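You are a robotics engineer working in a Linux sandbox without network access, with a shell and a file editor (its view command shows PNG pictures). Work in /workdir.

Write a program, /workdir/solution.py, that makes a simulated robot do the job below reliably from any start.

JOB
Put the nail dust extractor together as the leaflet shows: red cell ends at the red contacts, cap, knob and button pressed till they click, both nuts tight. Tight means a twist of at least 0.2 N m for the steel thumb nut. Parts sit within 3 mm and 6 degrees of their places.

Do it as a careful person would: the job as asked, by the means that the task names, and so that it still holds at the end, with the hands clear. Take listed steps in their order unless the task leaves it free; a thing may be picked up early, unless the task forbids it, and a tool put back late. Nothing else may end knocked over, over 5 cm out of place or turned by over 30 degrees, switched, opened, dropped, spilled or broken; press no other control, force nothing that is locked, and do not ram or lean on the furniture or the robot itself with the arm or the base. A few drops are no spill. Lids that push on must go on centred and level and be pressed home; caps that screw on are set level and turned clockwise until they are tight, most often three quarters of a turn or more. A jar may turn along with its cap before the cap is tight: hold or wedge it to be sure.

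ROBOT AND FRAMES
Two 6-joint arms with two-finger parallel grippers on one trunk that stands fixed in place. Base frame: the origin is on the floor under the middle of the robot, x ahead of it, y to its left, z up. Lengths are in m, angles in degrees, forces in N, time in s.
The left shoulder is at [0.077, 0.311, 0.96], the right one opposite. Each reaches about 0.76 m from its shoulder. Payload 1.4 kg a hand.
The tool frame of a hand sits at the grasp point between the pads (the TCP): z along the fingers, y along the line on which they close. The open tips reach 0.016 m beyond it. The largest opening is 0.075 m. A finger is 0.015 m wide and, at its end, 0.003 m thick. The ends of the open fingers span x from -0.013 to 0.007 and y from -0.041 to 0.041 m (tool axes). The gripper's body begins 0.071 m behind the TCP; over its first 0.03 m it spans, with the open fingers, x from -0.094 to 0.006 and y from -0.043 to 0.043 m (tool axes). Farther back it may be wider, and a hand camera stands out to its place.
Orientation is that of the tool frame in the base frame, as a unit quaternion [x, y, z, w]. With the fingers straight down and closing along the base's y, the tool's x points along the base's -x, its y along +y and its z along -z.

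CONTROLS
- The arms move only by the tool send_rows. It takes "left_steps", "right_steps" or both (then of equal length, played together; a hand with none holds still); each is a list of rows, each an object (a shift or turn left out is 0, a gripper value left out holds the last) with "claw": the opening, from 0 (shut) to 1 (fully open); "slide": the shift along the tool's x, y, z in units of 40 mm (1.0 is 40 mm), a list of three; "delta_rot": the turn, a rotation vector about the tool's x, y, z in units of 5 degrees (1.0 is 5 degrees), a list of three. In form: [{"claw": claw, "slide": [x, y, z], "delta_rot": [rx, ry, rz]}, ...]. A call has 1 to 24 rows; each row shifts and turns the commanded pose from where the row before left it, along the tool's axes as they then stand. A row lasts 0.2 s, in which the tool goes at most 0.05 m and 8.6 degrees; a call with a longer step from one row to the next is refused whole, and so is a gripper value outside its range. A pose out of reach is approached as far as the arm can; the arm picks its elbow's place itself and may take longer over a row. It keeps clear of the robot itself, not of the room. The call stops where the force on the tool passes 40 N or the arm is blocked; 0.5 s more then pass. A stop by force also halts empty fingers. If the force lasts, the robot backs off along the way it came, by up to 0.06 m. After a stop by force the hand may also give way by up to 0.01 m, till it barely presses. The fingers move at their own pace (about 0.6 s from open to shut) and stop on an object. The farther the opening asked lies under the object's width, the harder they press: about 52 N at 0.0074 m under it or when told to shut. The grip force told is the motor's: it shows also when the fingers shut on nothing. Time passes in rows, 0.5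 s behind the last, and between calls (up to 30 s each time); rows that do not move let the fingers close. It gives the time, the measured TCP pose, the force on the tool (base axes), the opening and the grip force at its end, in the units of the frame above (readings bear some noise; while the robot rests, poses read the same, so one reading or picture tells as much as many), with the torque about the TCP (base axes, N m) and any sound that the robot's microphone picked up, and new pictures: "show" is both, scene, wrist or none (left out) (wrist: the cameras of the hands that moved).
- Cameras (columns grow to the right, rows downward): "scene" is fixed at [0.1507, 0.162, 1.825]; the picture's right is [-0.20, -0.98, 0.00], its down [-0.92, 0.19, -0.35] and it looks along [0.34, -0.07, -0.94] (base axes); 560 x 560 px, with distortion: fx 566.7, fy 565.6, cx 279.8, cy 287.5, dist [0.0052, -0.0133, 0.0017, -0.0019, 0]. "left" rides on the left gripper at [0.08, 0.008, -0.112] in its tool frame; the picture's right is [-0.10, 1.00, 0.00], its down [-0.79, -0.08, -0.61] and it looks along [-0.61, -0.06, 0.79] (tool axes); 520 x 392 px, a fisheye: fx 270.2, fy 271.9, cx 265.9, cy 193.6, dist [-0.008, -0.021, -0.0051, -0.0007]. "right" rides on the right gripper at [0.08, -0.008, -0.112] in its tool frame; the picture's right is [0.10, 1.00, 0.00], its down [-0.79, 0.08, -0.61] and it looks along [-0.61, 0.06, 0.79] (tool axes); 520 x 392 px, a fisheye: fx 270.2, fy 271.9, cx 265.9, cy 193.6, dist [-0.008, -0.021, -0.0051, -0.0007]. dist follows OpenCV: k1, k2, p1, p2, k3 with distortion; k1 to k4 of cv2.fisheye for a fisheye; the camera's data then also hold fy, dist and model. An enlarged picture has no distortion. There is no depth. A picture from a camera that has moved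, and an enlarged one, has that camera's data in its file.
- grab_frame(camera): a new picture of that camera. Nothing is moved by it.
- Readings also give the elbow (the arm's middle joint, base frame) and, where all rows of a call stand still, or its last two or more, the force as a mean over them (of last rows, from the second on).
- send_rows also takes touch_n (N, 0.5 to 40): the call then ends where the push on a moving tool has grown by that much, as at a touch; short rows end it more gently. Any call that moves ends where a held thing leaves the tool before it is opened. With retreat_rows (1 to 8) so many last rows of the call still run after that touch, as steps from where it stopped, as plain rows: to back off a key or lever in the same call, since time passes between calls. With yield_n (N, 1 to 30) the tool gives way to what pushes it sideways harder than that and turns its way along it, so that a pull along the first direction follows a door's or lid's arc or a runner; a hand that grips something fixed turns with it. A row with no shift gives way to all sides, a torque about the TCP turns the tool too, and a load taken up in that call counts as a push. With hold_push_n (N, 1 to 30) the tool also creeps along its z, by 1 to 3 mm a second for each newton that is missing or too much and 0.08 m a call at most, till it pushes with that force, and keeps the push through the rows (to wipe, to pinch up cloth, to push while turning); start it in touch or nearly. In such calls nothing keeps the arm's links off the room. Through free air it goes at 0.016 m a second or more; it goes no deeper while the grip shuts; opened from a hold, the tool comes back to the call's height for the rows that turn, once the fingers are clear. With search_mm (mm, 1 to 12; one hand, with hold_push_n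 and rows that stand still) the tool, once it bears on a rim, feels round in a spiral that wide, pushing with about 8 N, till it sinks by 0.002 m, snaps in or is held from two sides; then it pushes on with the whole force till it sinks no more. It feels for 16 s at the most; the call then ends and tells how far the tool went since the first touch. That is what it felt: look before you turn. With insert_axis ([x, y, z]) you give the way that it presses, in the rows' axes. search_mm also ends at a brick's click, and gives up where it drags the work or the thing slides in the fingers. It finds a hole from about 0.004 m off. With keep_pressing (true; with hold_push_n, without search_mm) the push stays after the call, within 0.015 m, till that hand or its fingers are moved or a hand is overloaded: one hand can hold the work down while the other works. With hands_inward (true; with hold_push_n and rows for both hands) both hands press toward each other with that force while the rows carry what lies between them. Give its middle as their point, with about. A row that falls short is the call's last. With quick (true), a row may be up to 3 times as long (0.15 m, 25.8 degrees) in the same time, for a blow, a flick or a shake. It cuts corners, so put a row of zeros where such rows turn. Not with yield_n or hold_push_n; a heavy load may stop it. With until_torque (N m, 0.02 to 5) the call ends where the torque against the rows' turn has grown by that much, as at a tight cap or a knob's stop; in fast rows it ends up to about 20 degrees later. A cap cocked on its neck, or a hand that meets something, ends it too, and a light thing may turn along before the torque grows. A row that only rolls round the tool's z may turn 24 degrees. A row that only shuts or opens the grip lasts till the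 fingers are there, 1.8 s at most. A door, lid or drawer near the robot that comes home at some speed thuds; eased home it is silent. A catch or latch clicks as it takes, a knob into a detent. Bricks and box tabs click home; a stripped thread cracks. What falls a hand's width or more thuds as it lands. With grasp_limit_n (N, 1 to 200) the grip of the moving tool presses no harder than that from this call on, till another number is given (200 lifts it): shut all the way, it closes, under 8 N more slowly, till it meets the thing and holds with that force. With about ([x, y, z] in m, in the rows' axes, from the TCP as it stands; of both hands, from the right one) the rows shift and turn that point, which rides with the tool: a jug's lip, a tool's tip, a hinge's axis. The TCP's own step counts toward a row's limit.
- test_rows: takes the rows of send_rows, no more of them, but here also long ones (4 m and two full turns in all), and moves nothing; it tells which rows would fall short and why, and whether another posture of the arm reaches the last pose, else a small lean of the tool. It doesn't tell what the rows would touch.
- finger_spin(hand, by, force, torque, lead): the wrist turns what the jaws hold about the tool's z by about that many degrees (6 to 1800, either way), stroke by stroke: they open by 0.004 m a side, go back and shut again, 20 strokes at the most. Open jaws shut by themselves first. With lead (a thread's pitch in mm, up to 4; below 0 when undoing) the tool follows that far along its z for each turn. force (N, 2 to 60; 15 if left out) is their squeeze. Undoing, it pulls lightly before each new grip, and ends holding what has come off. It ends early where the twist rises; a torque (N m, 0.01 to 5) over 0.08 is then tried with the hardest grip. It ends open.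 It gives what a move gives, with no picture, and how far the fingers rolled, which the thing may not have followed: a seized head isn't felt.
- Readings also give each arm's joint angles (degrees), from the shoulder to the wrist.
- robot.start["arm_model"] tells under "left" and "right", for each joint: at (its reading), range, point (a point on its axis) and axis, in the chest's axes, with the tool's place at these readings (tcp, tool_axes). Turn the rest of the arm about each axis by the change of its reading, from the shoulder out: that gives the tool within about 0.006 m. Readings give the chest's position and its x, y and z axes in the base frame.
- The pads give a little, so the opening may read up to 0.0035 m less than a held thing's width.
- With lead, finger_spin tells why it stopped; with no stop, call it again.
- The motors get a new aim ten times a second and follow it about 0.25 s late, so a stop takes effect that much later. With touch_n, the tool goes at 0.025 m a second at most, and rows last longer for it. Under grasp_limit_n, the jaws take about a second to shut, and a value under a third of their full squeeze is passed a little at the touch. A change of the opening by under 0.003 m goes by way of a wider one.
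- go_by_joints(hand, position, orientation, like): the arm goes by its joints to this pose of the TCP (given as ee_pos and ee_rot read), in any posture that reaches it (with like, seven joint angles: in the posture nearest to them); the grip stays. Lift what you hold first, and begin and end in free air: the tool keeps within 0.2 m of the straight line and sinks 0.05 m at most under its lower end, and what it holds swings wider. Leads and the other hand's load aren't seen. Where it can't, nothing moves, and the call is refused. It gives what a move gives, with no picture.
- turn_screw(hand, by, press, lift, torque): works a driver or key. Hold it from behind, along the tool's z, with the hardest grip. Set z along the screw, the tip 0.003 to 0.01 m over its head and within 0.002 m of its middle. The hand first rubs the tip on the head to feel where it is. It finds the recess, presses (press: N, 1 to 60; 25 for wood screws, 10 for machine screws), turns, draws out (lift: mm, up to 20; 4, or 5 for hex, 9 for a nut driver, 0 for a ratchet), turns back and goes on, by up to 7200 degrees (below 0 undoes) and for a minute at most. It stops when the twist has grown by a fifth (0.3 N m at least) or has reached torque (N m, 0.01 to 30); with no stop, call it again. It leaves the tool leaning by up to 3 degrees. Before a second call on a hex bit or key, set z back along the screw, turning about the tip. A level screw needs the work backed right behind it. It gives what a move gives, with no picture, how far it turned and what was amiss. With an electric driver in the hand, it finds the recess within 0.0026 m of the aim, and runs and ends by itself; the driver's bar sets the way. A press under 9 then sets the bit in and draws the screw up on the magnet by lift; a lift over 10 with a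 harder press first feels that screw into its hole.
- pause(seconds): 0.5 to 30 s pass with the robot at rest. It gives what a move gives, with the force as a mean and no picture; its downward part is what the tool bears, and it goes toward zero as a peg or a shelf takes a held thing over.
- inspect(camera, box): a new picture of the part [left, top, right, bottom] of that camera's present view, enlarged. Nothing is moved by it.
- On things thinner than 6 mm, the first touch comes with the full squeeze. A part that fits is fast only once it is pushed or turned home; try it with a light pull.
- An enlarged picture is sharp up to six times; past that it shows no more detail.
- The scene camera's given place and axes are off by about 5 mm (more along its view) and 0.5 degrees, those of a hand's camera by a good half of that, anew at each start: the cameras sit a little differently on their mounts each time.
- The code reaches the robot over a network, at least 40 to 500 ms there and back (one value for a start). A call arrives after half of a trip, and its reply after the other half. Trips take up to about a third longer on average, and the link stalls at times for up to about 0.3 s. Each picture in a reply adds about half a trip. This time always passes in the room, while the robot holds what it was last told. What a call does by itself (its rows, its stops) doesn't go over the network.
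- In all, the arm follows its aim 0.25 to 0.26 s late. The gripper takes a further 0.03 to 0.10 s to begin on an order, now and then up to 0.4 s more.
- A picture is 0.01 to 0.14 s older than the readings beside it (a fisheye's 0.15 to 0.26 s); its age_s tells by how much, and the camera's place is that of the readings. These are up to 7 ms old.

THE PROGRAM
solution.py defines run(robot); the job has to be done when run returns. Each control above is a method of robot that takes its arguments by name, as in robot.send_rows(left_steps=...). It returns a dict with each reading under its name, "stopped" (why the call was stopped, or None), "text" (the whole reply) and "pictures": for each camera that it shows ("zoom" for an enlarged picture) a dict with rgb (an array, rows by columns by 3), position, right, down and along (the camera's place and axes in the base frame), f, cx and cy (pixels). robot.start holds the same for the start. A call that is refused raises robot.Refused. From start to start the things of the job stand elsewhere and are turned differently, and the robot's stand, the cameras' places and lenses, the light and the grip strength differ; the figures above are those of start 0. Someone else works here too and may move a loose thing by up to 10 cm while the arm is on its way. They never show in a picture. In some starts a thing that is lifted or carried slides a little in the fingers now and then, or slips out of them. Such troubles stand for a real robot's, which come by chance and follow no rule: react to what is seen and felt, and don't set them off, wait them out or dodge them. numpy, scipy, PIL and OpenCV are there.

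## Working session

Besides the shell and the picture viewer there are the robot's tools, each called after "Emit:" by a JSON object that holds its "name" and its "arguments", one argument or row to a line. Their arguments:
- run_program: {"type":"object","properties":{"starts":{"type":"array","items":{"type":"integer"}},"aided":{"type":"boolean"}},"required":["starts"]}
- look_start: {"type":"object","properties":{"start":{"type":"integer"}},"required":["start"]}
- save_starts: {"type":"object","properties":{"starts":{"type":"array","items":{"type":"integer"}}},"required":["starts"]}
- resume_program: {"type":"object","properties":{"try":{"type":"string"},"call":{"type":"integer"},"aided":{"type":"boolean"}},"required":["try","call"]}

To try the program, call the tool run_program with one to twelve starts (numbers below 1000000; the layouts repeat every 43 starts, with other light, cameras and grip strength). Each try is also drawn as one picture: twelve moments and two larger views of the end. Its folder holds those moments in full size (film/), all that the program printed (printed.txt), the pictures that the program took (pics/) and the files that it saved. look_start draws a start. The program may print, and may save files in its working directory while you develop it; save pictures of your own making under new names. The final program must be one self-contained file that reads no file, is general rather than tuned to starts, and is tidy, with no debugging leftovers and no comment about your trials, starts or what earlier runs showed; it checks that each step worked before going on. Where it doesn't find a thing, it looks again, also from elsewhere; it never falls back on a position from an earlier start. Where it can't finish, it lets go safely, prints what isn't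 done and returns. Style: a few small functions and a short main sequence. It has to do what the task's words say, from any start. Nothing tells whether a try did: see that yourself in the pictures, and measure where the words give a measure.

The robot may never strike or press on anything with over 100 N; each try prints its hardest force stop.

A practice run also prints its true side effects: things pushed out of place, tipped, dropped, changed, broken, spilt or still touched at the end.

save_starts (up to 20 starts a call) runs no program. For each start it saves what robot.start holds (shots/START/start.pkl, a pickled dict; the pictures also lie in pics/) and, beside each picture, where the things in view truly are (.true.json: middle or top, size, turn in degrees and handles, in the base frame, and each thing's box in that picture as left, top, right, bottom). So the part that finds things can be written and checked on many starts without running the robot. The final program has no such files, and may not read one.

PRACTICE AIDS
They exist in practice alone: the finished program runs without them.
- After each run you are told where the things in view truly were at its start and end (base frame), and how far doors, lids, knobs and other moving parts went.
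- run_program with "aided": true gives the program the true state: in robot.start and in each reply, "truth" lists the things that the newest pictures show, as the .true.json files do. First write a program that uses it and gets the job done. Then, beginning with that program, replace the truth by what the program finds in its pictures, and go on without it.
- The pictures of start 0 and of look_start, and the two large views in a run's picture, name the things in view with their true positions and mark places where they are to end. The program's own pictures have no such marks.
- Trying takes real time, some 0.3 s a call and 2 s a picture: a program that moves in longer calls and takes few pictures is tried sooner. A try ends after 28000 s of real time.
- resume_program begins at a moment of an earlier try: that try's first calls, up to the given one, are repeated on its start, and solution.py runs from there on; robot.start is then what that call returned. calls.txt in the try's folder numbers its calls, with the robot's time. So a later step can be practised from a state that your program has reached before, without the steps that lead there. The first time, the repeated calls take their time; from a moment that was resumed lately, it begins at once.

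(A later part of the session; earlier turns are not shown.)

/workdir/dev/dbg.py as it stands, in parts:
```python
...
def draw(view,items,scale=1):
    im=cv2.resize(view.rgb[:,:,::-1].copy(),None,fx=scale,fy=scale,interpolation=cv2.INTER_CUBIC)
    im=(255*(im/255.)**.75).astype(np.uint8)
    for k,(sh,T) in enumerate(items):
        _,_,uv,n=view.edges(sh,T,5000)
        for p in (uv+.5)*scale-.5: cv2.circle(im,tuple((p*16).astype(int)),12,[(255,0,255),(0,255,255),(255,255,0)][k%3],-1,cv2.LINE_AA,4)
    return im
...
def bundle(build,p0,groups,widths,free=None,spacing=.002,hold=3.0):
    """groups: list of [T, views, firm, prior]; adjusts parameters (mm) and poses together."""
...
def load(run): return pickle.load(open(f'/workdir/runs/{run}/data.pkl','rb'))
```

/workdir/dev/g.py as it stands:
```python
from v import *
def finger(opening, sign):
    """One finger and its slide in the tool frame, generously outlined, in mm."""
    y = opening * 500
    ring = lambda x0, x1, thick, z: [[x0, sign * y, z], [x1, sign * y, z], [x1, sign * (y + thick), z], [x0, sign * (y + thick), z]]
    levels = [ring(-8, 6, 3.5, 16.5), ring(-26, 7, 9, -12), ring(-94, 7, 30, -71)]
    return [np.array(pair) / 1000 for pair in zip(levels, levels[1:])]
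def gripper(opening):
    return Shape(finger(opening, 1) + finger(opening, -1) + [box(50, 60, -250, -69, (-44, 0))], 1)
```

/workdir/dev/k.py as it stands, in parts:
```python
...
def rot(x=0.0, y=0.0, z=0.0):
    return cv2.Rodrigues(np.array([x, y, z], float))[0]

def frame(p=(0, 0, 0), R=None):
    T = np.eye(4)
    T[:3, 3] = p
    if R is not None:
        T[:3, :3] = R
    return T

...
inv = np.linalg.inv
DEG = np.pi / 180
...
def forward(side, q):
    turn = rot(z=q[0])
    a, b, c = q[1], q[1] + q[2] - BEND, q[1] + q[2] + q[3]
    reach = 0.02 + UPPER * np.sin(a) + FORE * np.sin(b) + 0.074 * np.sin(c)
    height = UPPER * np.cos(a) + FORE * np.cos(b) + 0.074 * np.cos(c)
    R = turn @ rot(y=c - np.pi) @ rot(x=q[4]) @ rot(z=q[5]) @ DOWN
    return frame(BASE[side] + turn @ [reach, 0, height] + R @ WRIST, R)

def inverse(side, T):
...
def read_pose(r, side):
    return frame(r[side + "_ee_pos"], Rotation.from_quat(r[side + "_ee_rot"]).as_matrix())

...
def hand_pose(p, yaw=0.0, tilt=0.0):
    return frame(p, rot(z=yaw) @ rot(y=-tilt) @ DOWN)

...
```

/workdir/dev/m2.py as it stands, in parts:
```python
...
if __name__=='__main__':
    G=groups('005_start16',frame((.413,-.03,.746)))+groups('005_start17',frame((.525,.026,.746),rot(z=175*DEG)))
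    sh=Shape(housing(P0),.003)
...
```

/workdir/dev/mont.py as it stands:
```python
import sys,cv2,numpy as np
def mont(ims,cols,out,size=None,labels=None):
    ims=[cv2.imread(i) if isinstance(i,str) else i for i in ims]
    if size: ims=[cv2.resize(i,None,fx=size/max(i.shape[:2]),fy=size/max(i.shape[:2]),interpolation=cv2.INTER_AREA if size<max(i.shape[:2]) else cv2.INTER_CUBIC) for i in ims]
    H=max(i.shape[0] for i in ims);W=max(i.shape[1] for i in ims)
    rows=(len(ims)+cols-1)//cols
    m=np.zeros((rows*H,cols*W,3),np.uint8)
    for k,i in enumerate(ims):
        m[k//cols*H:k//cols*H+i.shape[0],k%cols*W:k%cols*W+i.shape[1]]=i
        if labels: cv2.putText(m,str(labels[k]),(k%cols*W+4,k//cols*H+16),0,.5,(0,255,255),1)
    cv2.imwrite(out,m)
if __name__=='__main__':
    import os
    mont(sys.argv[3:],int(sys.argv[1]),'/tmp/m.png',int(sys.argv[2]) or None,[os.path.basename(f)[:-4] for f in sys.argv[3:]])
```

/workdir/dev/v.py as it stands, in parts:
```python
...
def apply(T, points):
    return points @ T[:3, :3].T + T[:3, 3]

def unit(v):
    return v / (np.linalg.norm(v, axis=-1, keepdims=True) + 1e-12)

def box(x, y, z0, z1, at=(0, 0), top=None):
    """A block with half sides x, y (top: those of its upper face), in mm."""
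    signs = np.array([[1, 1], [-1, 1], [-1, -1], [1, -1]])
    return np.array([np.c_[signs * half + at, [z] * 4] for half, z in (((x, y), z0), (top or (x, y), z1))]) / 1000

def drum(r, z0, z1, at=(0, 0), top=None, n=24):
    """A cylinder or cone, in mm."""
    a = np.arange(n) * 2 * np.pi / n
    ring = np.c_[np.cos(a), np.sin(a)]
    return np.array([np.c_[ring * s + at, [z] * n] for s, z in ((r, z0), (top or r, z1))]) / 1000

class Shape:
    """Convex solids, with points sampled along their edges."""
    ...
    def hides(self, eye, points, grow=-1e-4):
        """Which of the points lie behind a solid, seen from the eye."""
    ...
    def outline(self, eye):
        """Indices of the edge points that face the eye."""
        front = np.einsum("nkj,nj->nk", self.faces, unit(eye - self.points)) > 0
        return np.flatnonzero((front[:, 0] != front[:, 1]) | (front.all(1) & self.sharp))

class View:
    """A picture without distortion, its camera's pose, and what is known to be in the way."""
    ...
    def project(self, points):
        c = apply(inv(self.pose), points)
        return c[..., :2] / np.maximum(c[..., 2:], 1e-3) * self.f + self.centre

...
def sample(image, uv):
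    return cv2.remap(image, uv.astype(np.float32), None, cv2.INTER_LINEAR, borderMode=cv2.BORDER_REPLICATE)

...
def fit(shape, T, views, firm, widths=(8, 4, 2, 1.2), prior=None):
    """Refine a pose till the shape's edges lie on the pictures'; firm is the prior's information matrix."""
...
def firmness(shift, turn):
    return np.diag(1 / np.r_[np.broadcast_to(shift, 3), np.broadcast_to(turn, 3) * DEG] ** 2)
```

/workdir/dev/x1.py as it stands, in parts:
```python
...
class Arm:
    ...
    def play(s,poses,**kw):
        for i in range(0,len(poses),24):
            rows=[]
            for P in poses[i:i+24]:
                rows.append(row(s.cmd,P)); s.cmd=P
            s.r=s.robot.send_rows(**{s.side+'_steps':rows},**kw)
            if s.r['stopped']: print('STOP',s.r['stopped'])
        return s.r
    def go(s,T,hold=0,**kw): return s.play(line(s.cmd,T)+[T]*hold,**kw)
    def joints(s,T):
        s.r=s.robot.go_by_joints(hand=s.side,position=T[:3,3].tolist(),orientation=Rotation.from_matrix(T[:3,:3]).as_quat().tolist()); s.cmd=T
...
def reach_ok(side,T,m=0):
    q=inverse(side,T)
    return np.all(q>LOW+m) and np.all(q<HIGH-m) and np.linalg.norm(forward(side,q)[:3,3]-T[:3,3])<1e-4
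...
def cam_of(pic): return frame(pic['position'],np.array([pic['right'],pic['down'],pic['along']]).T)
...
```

View /tmp/m.png

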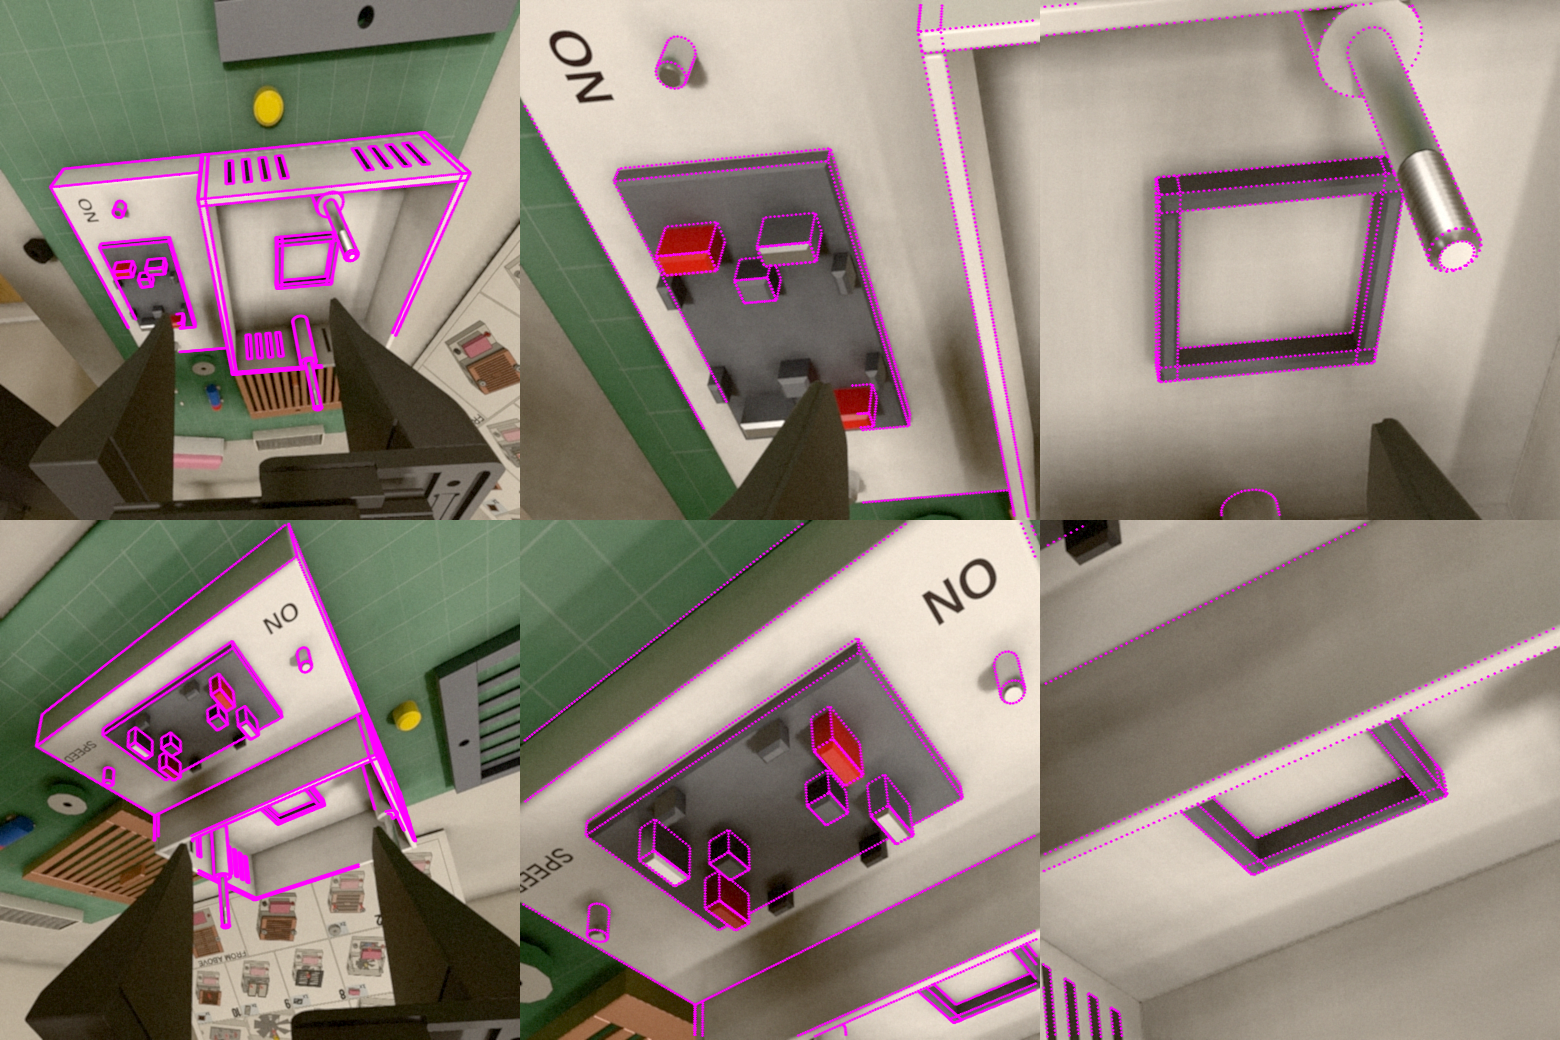

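```bash
cd /workdir
cd dev; cat >> v.py <<'EOF'

def plan_view(view, centre, half, cell):
    """The picture laid out on the level plane through the centre, and where it shows that plane."""
    s = np.arange(-half, half + 1) * cell
    points = centre + np.stack([*np.meshgrid(s, s), np.zeros((len(s),) * 2)], -1)
    uv = view.project(points)
    known = np.all((uv > 1) & (uv < np.array(view.rgb.shape[1::-1]) - 2), -1)
    pixel = np.linalg.norm(centre - view.pose[:3, 3]) / view.f
    return sample(cv2.GaussianBlur(view.rgb.astype(np.float32), (0, 0), max(0.5, 0.5 * cell / pixel)), uv), known

def edge_field(rgb, known):
    """Edges as vectors of twice their normal's angle, at most 1 long."""
    tone = np.log(rgb + 25)
    gx, gy = (cv2.Sobel(tone, -1, *k, scale=1 / 8) for k in ((1, 0), (0, 1)))
    field = np.dstack([np.sum(gx * gx - gy * gy, 2), np.sum(2 * gx * gy, 2)])
    field /= np.linalg.norm(field, axis=2, keepdims=True) + 0.05 ** 2
    return cv2.GaussianBlur(field * cv2.erode(known.astype(np.uint8), None)[..., None], (0, 0), 0.8)

def stencil(shape, T, eye, centre, half, cell):
    """The edge field that the shape would give in a plan view."""
    local = apply(inv(T), eye)
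    i = shape.outline(local)
    i = i[::len(i) // 800 + 1]
    i = i[~shape.hides(local, shape.points[i])]
    points = apply(T, np.stack([shape.points[i], shape.points[i] + 1e-3 * shape.ways[i]]))
    flat = (eye + (points - eye) * (centre[2] - eye[2]) / (points[..., 2:] - eye[2]) - centre)[..., :2] / cell
    x, y = unit(flat[1] - flat[0]).T
    col, row = np.clip(np.round(flat[0]).astype(int) + half, 0, 2 * half).T
    out = np.zeros((2 * half + 1, 2 * half + 1, 2), np.float32)
    np.add.at(out, (row, col), np.c_[y * y - x * x, -2 * x * y] / max(len(i), 1))
    return out
EOF
cat > m3.py <<'EOF'
from dbg import *
from g import *
import sys
def search(sh,T,view,radius,yaws):
    top=sh.points[:,2].max(); size=np.linalg.norm(sh.points[:,:2],axis=1).max(); cell=max(.0007,size/45)
    c=T[:3,3]+[0,0,top*.7]; h=int((size+top)/cell); r=int(radius/cell)
    F=edge_field(*plan_view(view,c,h+r,cell)); best=(-1,None)
    for y in yaws:
        Ty=frame(T[:3,3],rot(z=y*DEG)@T[:3,:3])
        S=cv2.matchTemplate(F,stencil(sh,Ty,view.pose[:3,3],c,h,cell),cv2.TM_CCORR)
        _,s,_,(i,j)=cv2.minMaxLoc(S)
        if s>best[0]: best=s,frame(Ty[:3,3]+[(i-r)*cell,(j-r)*cell,0],Ty[:3,:3])
    return best
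def G_(p): return type('P',(),p)
def motor(p):
    g=G_(p); return [box(19,19,0,g.h),drum(g.rd,g.h,g.hd),drum(g.rs,g.hd,g.ht-.8),drum(g.rs,g.ht-.8,g.ht,top=g.rs-.8)]
def capm(r):
    def f(p):
        g=G_(p); return [drum(r,0,g.h1),drum(r,g.h1,g.h,top=g.rt)]
    return f
def ring(r,n=24):
    def f(p):
        g=G_(p); return [drum(r,0,g.h,n=n),drum(g.ri,g.h,g.h+.02)]
    return f
def cell(p):
    g=G_(p); return [s[...,[2,0,1]]+[0,0,.007] for s in (drum(7,-g.l,g.m),drum(7,g.m,g.l),drum(1,g.l,g.l+1))]
def rest(p):
    g=G_(p); return [box(48,g.w,0,g.h),box(g.a,g.b,g.h,g.h1),box(g.a,g.b,g.h1,42,top=(g.a-g.c,g.b-g.c))]
def filt(p):
    g=G_(p); return [w for s in (1,-1) for w in (box(g.t/2,59.5,0,g.h,(s*(g.w-g.t/2),0)),box(g.w,g.t/2,0,g.h,(0,s*(59.5-g.t/2))))]+[box(g.w-1,58,0,g.h-4)][:0]
def fram(p):
    g=G_(p); S=[box(g.bl,g.bw,g.zs,g.hb),box(g.bl,g.bw,0,g.zs)][:1]
    for s in (1,-1):
        S+=[box(70,(84-g.yi)/2,0,g.h,(0,s*(84+g.yi)/2)),box((70-g.xi)/2,g.yi,0,g.h,(s*(70+g.xi)/2,0)),drum(g.rh,g.h,g.h+.02,(0,s*74))]
    return S+[box(g.sw,g.yi,0,g.zs,(k*g.sp,0)) for k in np.arange(6)-2.5]
def gril(p):
    g=G_(p); S=[box(g.fw,g.fl,g.h,g.hf)]
    for s in (1,-1):
        S+=[box(70,(84-g.yi)/2,0,g.h,(0,s*(84+g.yi)/2)),box((70-g.xi)/2,g.yi,0,g.h,(s*(70+g.xi)/2,0)),drum(g.rh,g.h,g.h+.02,(0,s*74))]
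    return S+[box(g.sw,g.yi,g.zs,g.h,(k*g.sp,0)) for k in np.arange(11)-5]
def fan(p):
    g=G_(p); S=[drum(g.r,0,18),drum(g.rh,18,18.02)]
    b=np.array([[[x,-w+c,z-d],[x,w+c,z+d],[x,w+c,z+d-t],[x,-w+c,z-d-t]] for x,w,z,d,t,c in((10,g.w0,g.z0,g.d0,2,g.c0),(g.R,g.w1,g.z1,g.d1,1,0))])/1000
    return S+[b@rot(z=k*2*np.pi/7).T for k in range(7)]
M={'fan motor':(motor,dict(h=20,rd=12,hd=22,rs=2.5,ht=46),range(0,90,5)),
'yellow fan cap':(capm(8),dict(h1=10,h=12,rt=6),[0]),'power button':(capm(8.5),dict(h1=12,h=14,rt=7),[0]),'speed knob':(capm(11.7),dict(h1=15,h=17,rt=10),[0]),
'rubber washer':(ring(9.5),dict(h=8,ri=3.3),[0]),'steel thumb nut':(ring(13,12),dict(h=13,ri=3.2),range(0,30,5)),
'battery cell':(cell,dict(l=24.5,m=12),None),'wrist rest':(rest,dict(w=28,h=28,a=47,b=27,h1=39,c=3),range(0,180,4)),
'pleated filter':(filt,dict(t=2,w=27,h=16),range(0,180,4)),
'filter frame':(fram,dict(bl=60,bw=6,zs=3,hb=20,yi=62,xi=60,h=12,rh=3.7,sw=2.5,sp=17),range(-8,9,2)),
'copper grille':(gril,dict(fw=3,fl=17,h=10,hf=25,yi=66,xi=62,rh=3.7,sw=3,zs=6,sp=11),range(-8,9,2)),
'fan wheel':(fan,dict(r=12,rh=2.8,w0=3,z0=7,d0=5,c0=0,R=50,w1=12,z1=6,d1=4),range(0,52,3))}
if __name__=='__main__':
  ims=[]
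  for name in sys.argv[1:] or M:
    build,p0,yaws=M[name]; G=[]
    for run in ('005_start16','005_start17'):
        D=load(run)
        for s in D['shots']:
            if s['tag']!=name: continue
            t=[t for t in D['start']['truth'] if np.allclose(t['centre'],s['P'])][0]
            v=View(s['pic'],blockers=[(gripper(.075),read_pose(s['r'],s['side']),.002)])
            T=frame([*s['P'][:2],s['P'][2]-t['size'][2]/2]); sh=Shape(build(p0),.001)
            sc,T=search(sh,T,v,.025,yaws or range(0,360,6))
            F=firmness([.02,.02,.006],[4+t['tilt'],4+t['tilt'],10]); T1,su,_=fit(sh,T,[v],F,(10,6,4,3,2))
            G.append([T1,[v],F,T]); print('  %.2f %.2f'%(sc,su),end='')
    print('\n',name); p=bundle(build,p0,G,(8,6,4,3,3,2,2,1.5,1.2),spacing=.001)
    sh=Shape(build(p),.001 if t['size'][0]<.06 else .002); ims+=[draw(g[1][0],[(sh,g[0])])[::-1,::-1] for g in G[1:4:2]]
  mont(ims,6 if len(ims)>8 else 4,'/tmp/m.png',340 if len(ims)>8 else None)
EOF
time python3 m3.py
```

```text
  0.52 0.59  0.53 0.62  0.60 0.65  0.61 0.59
 fan motor
support 0.67 h=16.76(0.09) rd=11.96(0.03) hd=18.68(0.10) rs=2.42(0.02) ht=45.19(0.16)
  0.90 0.78  0.78 0.72  0.83 0.74  0.84 0.74
 yellow fan cap
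support 0.75 h1=9.96(0.24) h=9.96(0.24) rt=8.03(0.05)
  0.70 0.67  0.50 0.69  0.77 0.72  0.78 0.73
 power button
support 0.75 h1=11.83(0.24) h=11.83(0.24) rt=8.52(0.05)
  0.63 0.69  0.67 0.67  0.73 0.69  0.74 0.70
 speed knob
support 0.67 h1=14.73(0.20) h=16.80(0.21) rt=9.74(0.03)
  0.65 0.70  0.57 0.70  0.77 0.74  0.80 0.76
 rubber washer
support 0.70 h=8.03(0.15) ri=3.41(0.04)
  0.80 0.74  0.76 0.70  0.80 0.73  0.78 0.72
 steel thumb nut
support 0.72 h=9.11(0.23) ri=3.07(0.05)
  0.61 0.70  0.62 0.74  0.67 0.72  0.65 0.70  0.68 0.68  0.64 0.68  0.74 0.75  0.64 0.73
 battery cell
support 0.71 l=23.52(0.08) m=11.26(0.06)
  0.65 0.55  0.57 0.53  0.70 0.52  0.57 0.55
 wrist rest
support 0.61 w=29.06(0.07) h=28.91(0.18) a=47.92(0.08) b=26.66(0.09) h1=39.00(3.00) c=-1.86(0.10)
  0.53 0.65  0.53 0.64  0.62 0.66  0.53 0.56  0.58 0.65  0.57 0.65  0.34 0.61  0.32 0.63
 pleated filter
support 0.60 t=0.10(0.04) w=26.99(0.07) h=14.79(0.10)
  0.50 0.52  0.49 0.54  0.47 0.53  0.49 0.52
 filter frame
support 0.61 bl=63.63(0.33) bw=6.46(0.09) zs=-0.13(0.16) hb=21.73(0.36) yi=63.58(0.10) xi=64.39(0.12) h=14.32(0.17) rh=11.08(0.32) sw=0.01(0.04) sp=19.26(0.03)
  0.76 0.58  0.73 0.58  0.69 0.64  0.76 0.64
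 copper grille
support 0.70 fw=1.74(0.19) fl=16.98(0.35) h=8.33(0.30) hf=24.75(0.51) yi=63.49(0.09) xi=59.53(0.13) rh=5.82(0.40) sw=5.41(0.03) zs=8.32(0.31) sp=10.79(0.02)
  0.49 0.48  0.42 0.47  0.50 0.57  0.41 0.52
 fan wheel
support 0.57 r=13.20(0.21) rh=2.78(0.12) w0=5.03(0.16) z0=5.98(0.39) d0=4.89(0.34) c0=1.17(0.16) R=49.75(0.72) w1=14.12(0.23) z1=6.88(0.27) d1=4.06(0.18)
real	0m14.497s
user	0m17.250s
sys	0m0.672s
```

View /tmp/m.png

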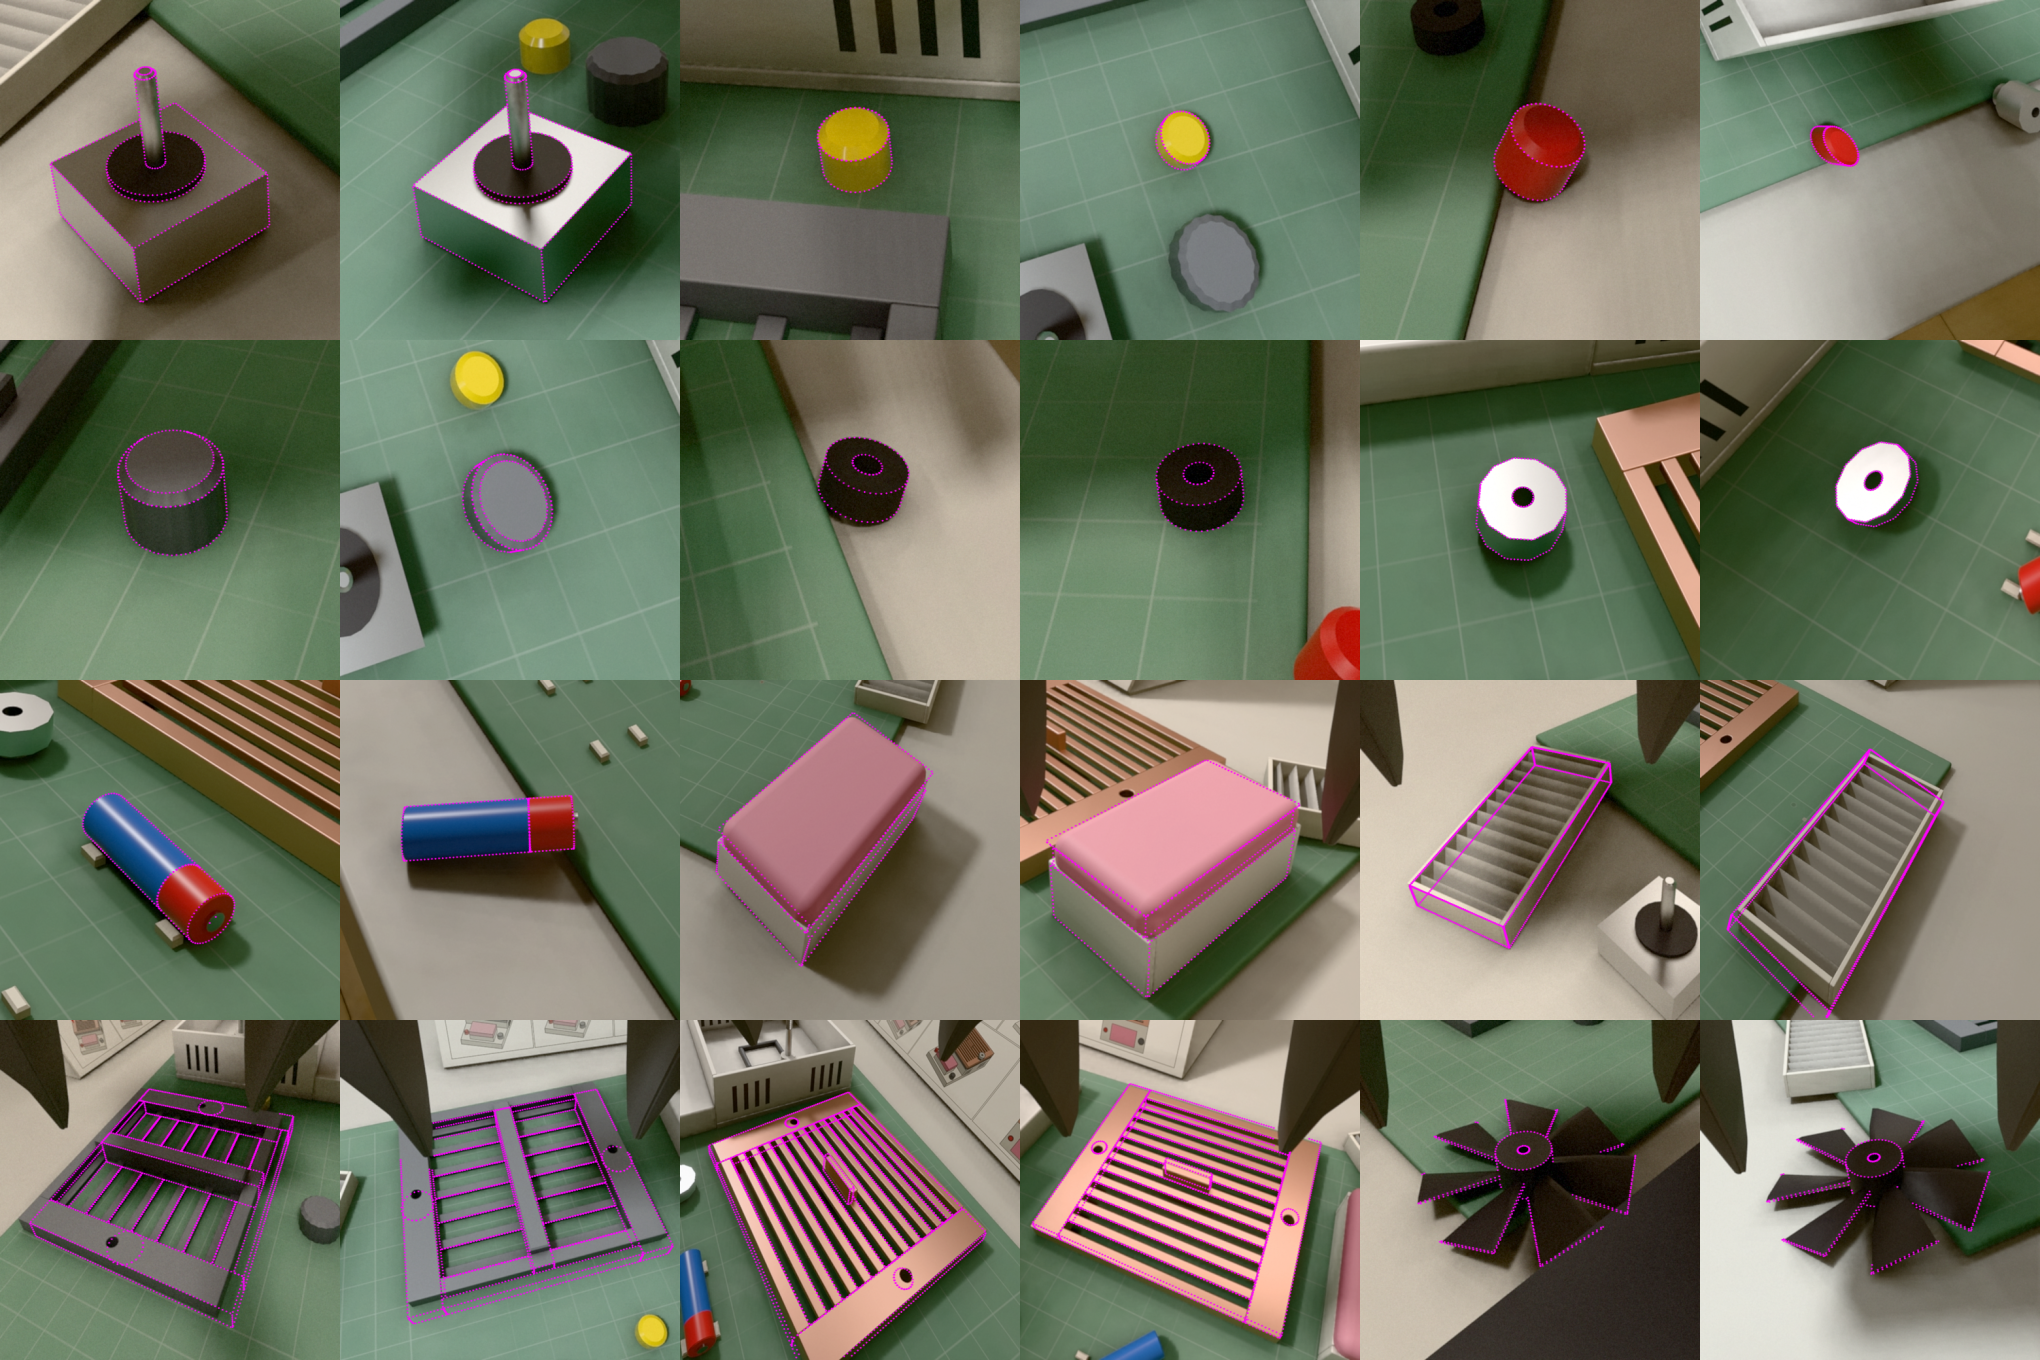

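```bash
cd /workdir
cat > solution.py <<'EOF'
import sys; sys.path.insert(0,'/workdir/dev')
from x1 import *
def run(robot):
    sys.stdout=open('log.txt','w',buffering=1)
    T=robot.start['truth']; out=[]; fr=[]
    H=[t for t in T if 'hous' in t['name']][0]; hc=np.array(H['centre'])
    arms={s_:Arm(robot,s_) for s_ in ('left','right')}
    def keep(a,tag,pic,P=None): out.append(dict(tag=tag,side=a.side,r={k:v for k,v in a.r.items() if k not in('pictures','truth')},pic=pic,P=P))
    def claw(a,c): a.r=robot.send_rows(**{a.side+'_steps':[{'claw':c}]})
    for side,sg in (('left',1),('right',-1)): arms[side].joints(hand_pose((.25,.45*sg,.97),.3*sg))
    for side,sg in (('left',1),('right',-1)):
        a=arms[side]
        a.go(hand_pose((.42,.3*sg,.88)),2)
        for c in (1,.4,0):
            claw(a,c)
            keep(a,'finger',robot.inspect(camera=side,box=[180,110,360,290] if c==1 else [215,135,315,235])['pictures']['zoom'])
        for x,z,tilt in ((hc[0]-.15,.99,0),(hc[0]+.0,.98,.2)):
            G=hand_pose((max(.25,x),hc[1]+.27*sg,z),0,tilt)
            while not reach_ok(side,G): tilt+=.05; G=hand_pose(G[:3,3],0,tilt)
            a.go(G,3)
            for b in ([70,10,280,220],[250,10,460,220]): keep(a,'survey',robot.inspect(camera=side,box=b)['pictures']['zoom'])
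        if side=='left':
            rng=np.random.default_rng(1); D=np.array([.4,1.05,1.1,1.3,1.15,1.0])*DEG
            for p,tilt in (((.35,.2,.9),0),((.58,.25,.88),.4)):
                G=hand_pose(p,0,tilt); a.joints(G); a.go(G,2)
                for i in range(22):
                    q=inverse(side,read_pose(a.r,side)); e=rng.choice([-1,1],6)*rng.choice([.1,.3,.8],6)*DEG
                    u=e+D*np.sign(e)*rng.uniform(.6,1.3,6); n=1+i%3
                    c0=inverse(side,a.cmd)
                    a.play([forward(side,q+u)]*n+[forward(side,q+e)])
                    fr.append((q,c0,u,e,n,inverse(side,read_pose(a.r,side)),a.r[side+'_contact_force'],a.r[side+'_moment']))
                    if i%5==0:
                        a.r=robot.pause(seconds=2); print('creep',(inverse(side,read_pose(a.r,side))-fr[-1][5])/DEG)
        a.joints(hand_pose((.15,.5*sg,.98),1.0*sg) if side=='right' else hand_pose((.25,.1,1.0),-.5))
    sp=robot.start['pictures']['scene']; C=cam_of(sp)
    for t in T:
        if t['name'] in ('steel thumb nut','fan wheel','wrist rest','filter frame','copper grille','pleated filter','fan motor'):
            d=(inv(C)@np.r_[t['centre'],1])[:3]; u=d[:2]/d[2]*sp['f']+[sp['cx'],sp['cy']]; h=max(46,sp['f']*max(t['size'])*.65/d[2])
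            b=np.clip([u[0]-h,u[1]-h,u[0]+h,u[1]+h],0,560).astype(int).tolist()
            try: keep(a,'scene '+t['name'],robot.inspect(camera='scene',box=b)['pictures']['zoom'],np.array(t['centre']))
            except robot.Refused as e: print(e)
    pickle.dump(dict(shots=out,start=robot.start,fr=fr),open('data.pkl','wb'))
EOF
```

```text
(no output)
```

Emit:
{"name": "run_program", "arguments": {
  "starts": [19,18,12],
  "aided": true
}}

```text
start 19: the program ran to its end; ended at 122 s after 96 calls; force stops 1, the hardest at 40 N; side effects: none; picture: runs/006_start19/film.png
truly, at the start (base frame, m): extractor housing middle [0.413, 0.02, 0.798], turned -90.0 degrees; fan motor middle [0.236, 0.12, 0.766], turned -118.0 degrees; fan wheel middle [0.258, 0.294, 0.755], turned -5.0 degrees; battery cell middle [0.33, -0.224, 0.753], turned 139.0 degrees; battery cell middle [0.231, -0.179, 0.747], turned 30.0 degrees; wrist rest middle [0.276, -0.372, 0.765], turned -88.0 degrees; filter frame middle [0.476, 0.233, 0.756], turned -90.0 degrees; pleated filter middle [0.461, 0.42, 0.753], turned -47.0 degrees; pleated filter middle [0.45, -0.423, 0.751], turned -150.0 degrees; copper grille middle [0.505, -0.168, 0.758], turned 89.0 degrees; rubber washer middle [0.226, 0.004, 0.744], turned -133.0 degrees; rubber washer middle [0.361, 0.306, 0.75], turned -133.0 degrees; yellow fan cap middle [0.368, 0.188, 0.752], turned 90.0 degrees; speed knob middle [0.333, 0.14, 0.754], turned -177.0 degrees; power button middle [0.264, 0.214, 0.753], turned 169.0 degrees; steel thumb nut middle [0.35, -0.115, 0.752], turned 90.0 degrees
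truly, at the end (base frame, m): extractor housing middle [0.413, 0.02, 0.798], turned -90.0 degrees; fan motor middle [0.236, 0.12, 0.766], turned -118.0 degrees; fan wheel middle [0.258, 0.294, 0.755], turned -5.0 degrees; battery cell middle [0.33, -0.224, 0.753], turned 139.0 degrees; battery cell middle [0.231, -0.179, 0.747], turned 30.0 degrees; wrist rest middle [0.276, -0.372, 0.765], turned -88.0 degrees; filter frame middle [0.476, 0.233, 0.756], turned -90.0 degrees; pleated filter middle [0.461, 0.42, 0.753], turned -47.0 degrees; pleated filter middle [0.45, -0.423, 0.751], turned -150.0 degrees; copper grille middle [0.505, -0.168, 0.758], turned 89.0 degrees; rubber washer middle [0.226, 0.004, 0.744], turned -133.0 degrees; rubber washer middle [0.361, 0.306, 0.75], turned -133.0 degrees; yellow fan cap middle [0.368, 0.188, 0.752], turned 90.0 degrees; speed knob middle [0.333, 0.14, 0.754], turned -177.0 degrees; power button middle [0.264, 0.214, 0.753], turned 169.0 degrees; steel thumb nut middle [0.35, -0.115, 0.752], turned 90.0 degrees

start 18: the program ran to its end; ended at 131 s after 96 calls; force stops 0; side effects: none; picture: runs/006_start18/film.png
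truly, at the start (base frame, m): extractor housing middle [0.429, -0.072, 0.798], turned -90.0 degrees; fan motor middle [0.302, 0.172, 0.769], turned 54.0 degrees; fan wheel middle [0.29, 0.298, 0.755], turned -90.0 degrees; battery cell middle [0.365, -0.286, 0.753], turned -90.0 degrees; battery cell middle [0.23, -0.227, 0.747], turned 45.0 degrees; wrist rest middle [0.299, -0.375, 0.767], turned -6.0 degrees; filter frame middle [0.493, 0.141, 0.756], turned -90.0 degrees; pleated filter middle [0.445, 0.327, 0.753], turned 174.0 degrees; pleated filter middle [0.503, -0.512, 0.751], turned -36.0 degrees; copper grille middle [0.491, -0.285, 0.758], turned -90.0 degrees; rubber washer middle [0.242, 0.132, 0.744], turned 22.0 degrees; rubber washer middle [0.395, 0.051, 0.75], turned 76.0 degrees; yellow fan cap middle [0.385, 0.097, 0.752], turned 90.0 degrees; speed knob middle [0.316, 0.104, 0.754], turned -95.0 degrees; power button middle [0.251, 0.037, 0.747], turned -8.0 degrees; steel thumb nut middle [0.361, -0.227, 0.752], turned 160.0 degrees
truly, at the end (base frame, m): extractor housing middle [0.429, -0.072, 0.798], turned -90.0 degrees; fan motor middle [0.302, 0.172, 0.769], turned 54.0 degrees; fan wheel middle [0.29, 0.298, 0.755], turned -90.0 degrees; battery cell middle [0.365, -0.286, 0.753], turned -90.0 degrees; battery cell middle [0.23, -0.227, 0.747], turned 45.0 degrees; wrist rest middle [0.299, -0.375, 0.767], turned -6.0 degrees; filter frame middle [0.493, 0.141, 0.756], turned -90.0 degrees; pleated filter middle [0.445, 0.327, 0.753], turned 174.0 degrees; pleated filter middle [0.503, -0.512, 0.751], turned -36.0 degrees; copper grille middle [0.491, -0.285, 0.758], turned -90.0 degrees; rubber washer middle [0.242, 0.132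, 0.744], turned 22.0 degrees; rubber washer middle [0.395, 0.051, 0.75], turned 76.0 degrees; yellow fan cap middle [0.385, 0.097, 0.752], turned 90.0 degrees; speed knob middle [0.316, 0.104, 0.754], turned -95.0 degrees; power button middle [0.251, 0.037, 0.747], turned -8.0 degrees; steel thumb nut middle [0.361, -0.227, 0.752], turned 160.0 degrees

start 12: the program ran to its end; ended at 120 s after 96 calls; force stops 1, the hardest at 40 N; side effects: none; picture: runs/006_start12/film.png
truly, at the start (base frame, m): extractor housing middle [0.563, 0.12, 0.798], turned -90.0 degrees; fan motor middle [0.539, 0.578, 0.763], turned 78.0 degrees; fan wheel middle [0.449, 0.439, 0.755], turned -43.0 degrees; battery cell middle [0.5, -0.095, 0.753], turned -90.0 degrees; battery cell middle [0.432, -0.144, 0.753], turned -98.0 degrees; wrist rest middle [0.482, -0.243, 0.767], turned -6.0 degrees; filter frame middle [0.626, 0.333, 0.756], turned -90.0 degrees; pleated filter middle [0.69, 0.542, 0.751], turned -120.0 degrees; pleated filter middle [0.639, -0.268, 0.754], turned 108.0 degrees; copper grille middle [0.621, -0.072, 0.758], turned -168.0 degrees; rubber washer middle [0.385, 0.282, 0.744], turned -161.0 degrees; rubber washer middle [0.44, 0.323, 0.75], turned -173.0 degrees; yellow fan cap middle [0.518, 0.288, 0.752], turned 90.0 degrees; speed knob middle [0.494, 0.24, 0.754], turned -114.0 degrees; power button middle [0.38, 0.076, 0.747], turned -45.0 degrees; steel thumb nut middle [0.484, -0.031, 0.752], turned 166.0 degrees
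truly, at the end (base frame, m): extractor housing middle [0.563, 0.12, 0.798], turned -90.0 degrees; fan motor middle [0.539, 0.578, 0.763], turned 78.0 degrees; fan wheel middle [0.449, 0.439, 0.755], turned -43.0 degrees; battery cell middle [0.5, -0.095, 0.753], turned -90.0 degrees; battery cell middle [0.432, -0.144, 0.753], turned -98.0 degrees; wrist rest middle [0.482, -0.243, 0.767], turned -6.0 degrees; filter frame middle [0.626, 0.333, 0.756], turned -90.0 degrees; pleated filter middle [0.69, 0.542, 0.751], turned -120.0 degrees; pleated filter middle [0.639, -0.268, 0.754], turned 108.0 degrees; copper grille middle [0.621, -0.072, 0.758], turned -168.0 degrees; rubber washer middle [0.385, 0.282, 0.744], turned -161.0 degrees; yellow fan cap middle [0.518, 0.288, 0.752], turned 90.0 degrees; speed knob middle [0.494, 0.24, 0.754], turned -114.0 degrees; power button middle [0.38, 0.076, 0.747], turned -45.0 degrees; steel thumb nut middle [0.484, -0.031, 0.752], turned 166.0 degrees; steel thumb nut middle [0.372, -0.057, 0.746], turned 125.0 degrees
```

```bash
cd /workdir/dev; cat ../runs/006_start19/log.txt; cat > f1.py <<'EOF'
from dbg import *
import matplotlib
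EOF
python3 -c "
from dbg import *
ims=[];L=[]
for r in ('006_start19','006_start18'):
    d=load(r)['shots']
    for i,s in enumerate(d):
        if s['tag'].startswith('scene'): ims.append((255*(s['pic']['rgb'][:,:,::-1]/255)**.7).astype(np.uint8));L.append(i)
print(L)
mont(ims[:8]+[ims[9],ims[11]],5,'/tmp/m.png',400,L)
for r in ('006_start19','006_start18','006_start12'):
  F=load(r)['fr']
  for part in (F[:22],F[22:]):
    q,c0,u,e,n,q1,f,m=map(np.array,zip(*part)); dq=(q1-q)/DEG; u=u/DEG; e=e/DEG
    print(r)
    for j in range(6):
        o=''
        for sg in (1,-1):
            k=(u[:,j]*sg>0)&(dq[:,j]*sg>.12)
            lag=(u[k,j]-dq[k,j])*sg
            o+=' | n=%d lag %.2f sd %.2f'%(k.sum(),lag.mean(),lag.std())+' by n: '+' '.join('%.2f'%lag[n[k]==z].mean() if (n[k]==z).any() else '----' for z in (1,2,3))
        if r=='006_start19': print(j,o)
" 2>/dev/null
```

```text
creep [-0.   -0.01  0.04 -0.03 -0.    0.  ]
creep [ 0.05 -0.03  0.02 -0.02 -0.11 -0.05]
creep [ 0.    0.01  0.02 -0.02  0.    0.  ]
creep [ 0.03 -0.02  0.06 -0.03  0.   -0.03]
creep [-0.06  0.01 -0.01  0.03  0.11  0.06]
creep [-0.   -0.05  0.16 -0.11  0.    0.  ]
creep [ 0.06 -0.13  0.42 -0.17 -0.03 -0.06]
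creep [-0.   -0.    0.02 -0.   -0.   -0.  ]
creep [-0.02  0.04 -0.06  0.03 -0.01 -0.09]
creep [ 0.   -0.   -0.02  0.02  0.    0.  ]
[14, 15, 16, 17, 18, 19, 20, 21, 14, 15, 16, 17, 18, 19, 20, 21]
006_start19
0  | n=6 lag 0.51 sd 0.22 by n: 0.70 0.33 0.51 | n=8 lag 0.59 sd 0.19 by n: 0.82 0.53 0.50
1  | n=2 lag 1.40 sd 0.07 by n: 1.47 ---- 1.33 | n=3 lag 1.65 sd 0.15 by n: ---- 1.79 1.58
2  | n=7 lag 0.82 sd 0.23 by n: 1.06 0.77 0.64 | n=6 lag 1.34 sd 0.24 by n: 1.58 0.90 1.32
3  | n=7 lag 1.32 sd 0.24 by n: 1.59 1.17 1.27 | n=5 lag 1.21 sd 0.25 by n: 1.38 1.12 1.33
4  | n=11 lag 1.24 sd 0.21 by n: 1.47 1.13 1.07 | n=9 lag 1.23 sd 0.27 by n: 1.65 1.28 0.98
5  | n=5 lag 1.10 sd 0.17 by n: 1.28 1.22 1.00 | n=8 lag 1.06 sd 0.25 by n: 1.37 1.06 0.75
006_start19
0  | n=5 lag 0.57 sd 0.13 by n: 0.61 0.57 0.51 | n=9 lag 0.47 sd 0.17 by n: 0.57 0.36 0.45
1  | n=7 lag 1.41 sd 0.29 by n: 1.49 1.28 1.55 | n=5 lag 1.19 sd 0.34 by n: 0.76 1.65 1.18
2  | n=8 lag 1.08 sd 0.15 by n: 1.15 1.11 1.02 | n=6 lag 1.11 sd 0.27 by n: 0.87 1.15 1.16
3  | n=9 lag 1.22 sd 0.30 by n: 1.52 1.32 0.89 | n=8 lag 1.39 sd 0.26 by n: 1.60 1.66 1.15
4  | n=9 lag 1.17 sd 0.17 by n: 1.36 1.16 1.11 | n=5 lag 1.24 sd 0.24 by n: 1.53 0.95 1.11
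5  | n=5 lag 1.07 sd 0.35 by n: 1.73 0.81 0.94 | n=8 lag 1.12 sd 0.29 by n: 1.58 1.07 0.87
006_start18
006_start18
006_start12
006_start12
```

View /tmp/m.png

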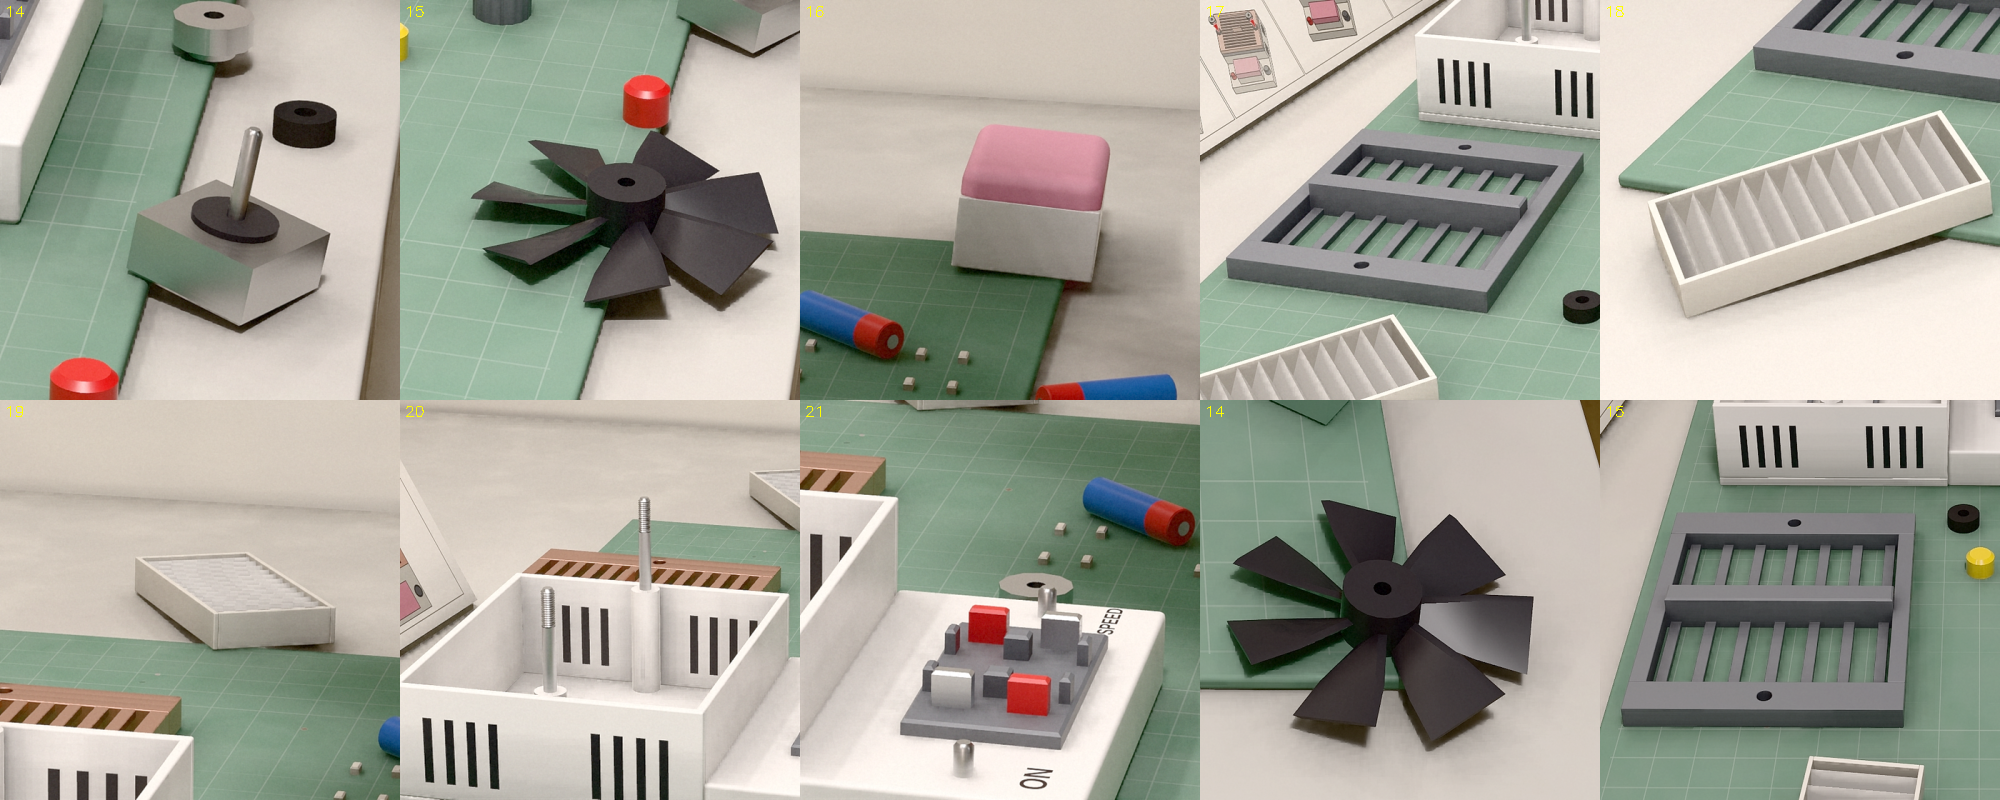

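```bash
cd /workdir/dev
grep -n STOP ../runs/006*/log.txt; grep -i -n "stop\|force" ../runs/006_start19/calls.txt ../runs/006_start12/calls.txt | head; python3 -c "
from dbg import *
for r in ('006_start19','006_start12'):
    F=load(r)['fr']
    print([ (i,f[6]) for i,f in enumerate(F) if np.linalg.norm(f[6])>14], (F[30][0]/DEG).round(0))
d=load('006_start12')['shots']
I=[0,1,2,7,3,4,5,6,10,11,12,13]
mont([(255*(d[i]['pic']['rgb'][:,:,::-1]/255)**(.55 if d[i]['tag']=='finger' else 1)).astype(np.uint8) for i in I],4,'/tmp/m.png',430,I)
print([(d[i]['pic']['f']) for i in I])
"
```

```text
[] [-5. 47. 61. 52.  3.  5.]
[] [-5. 47. 62. 51.  2.  6.]
[715.0, 1367.5, 1367.5, 715.0, 404.9, 409.0, 404.9, 409.0, 404.9, 409.0, 404.9, 409.0]
```

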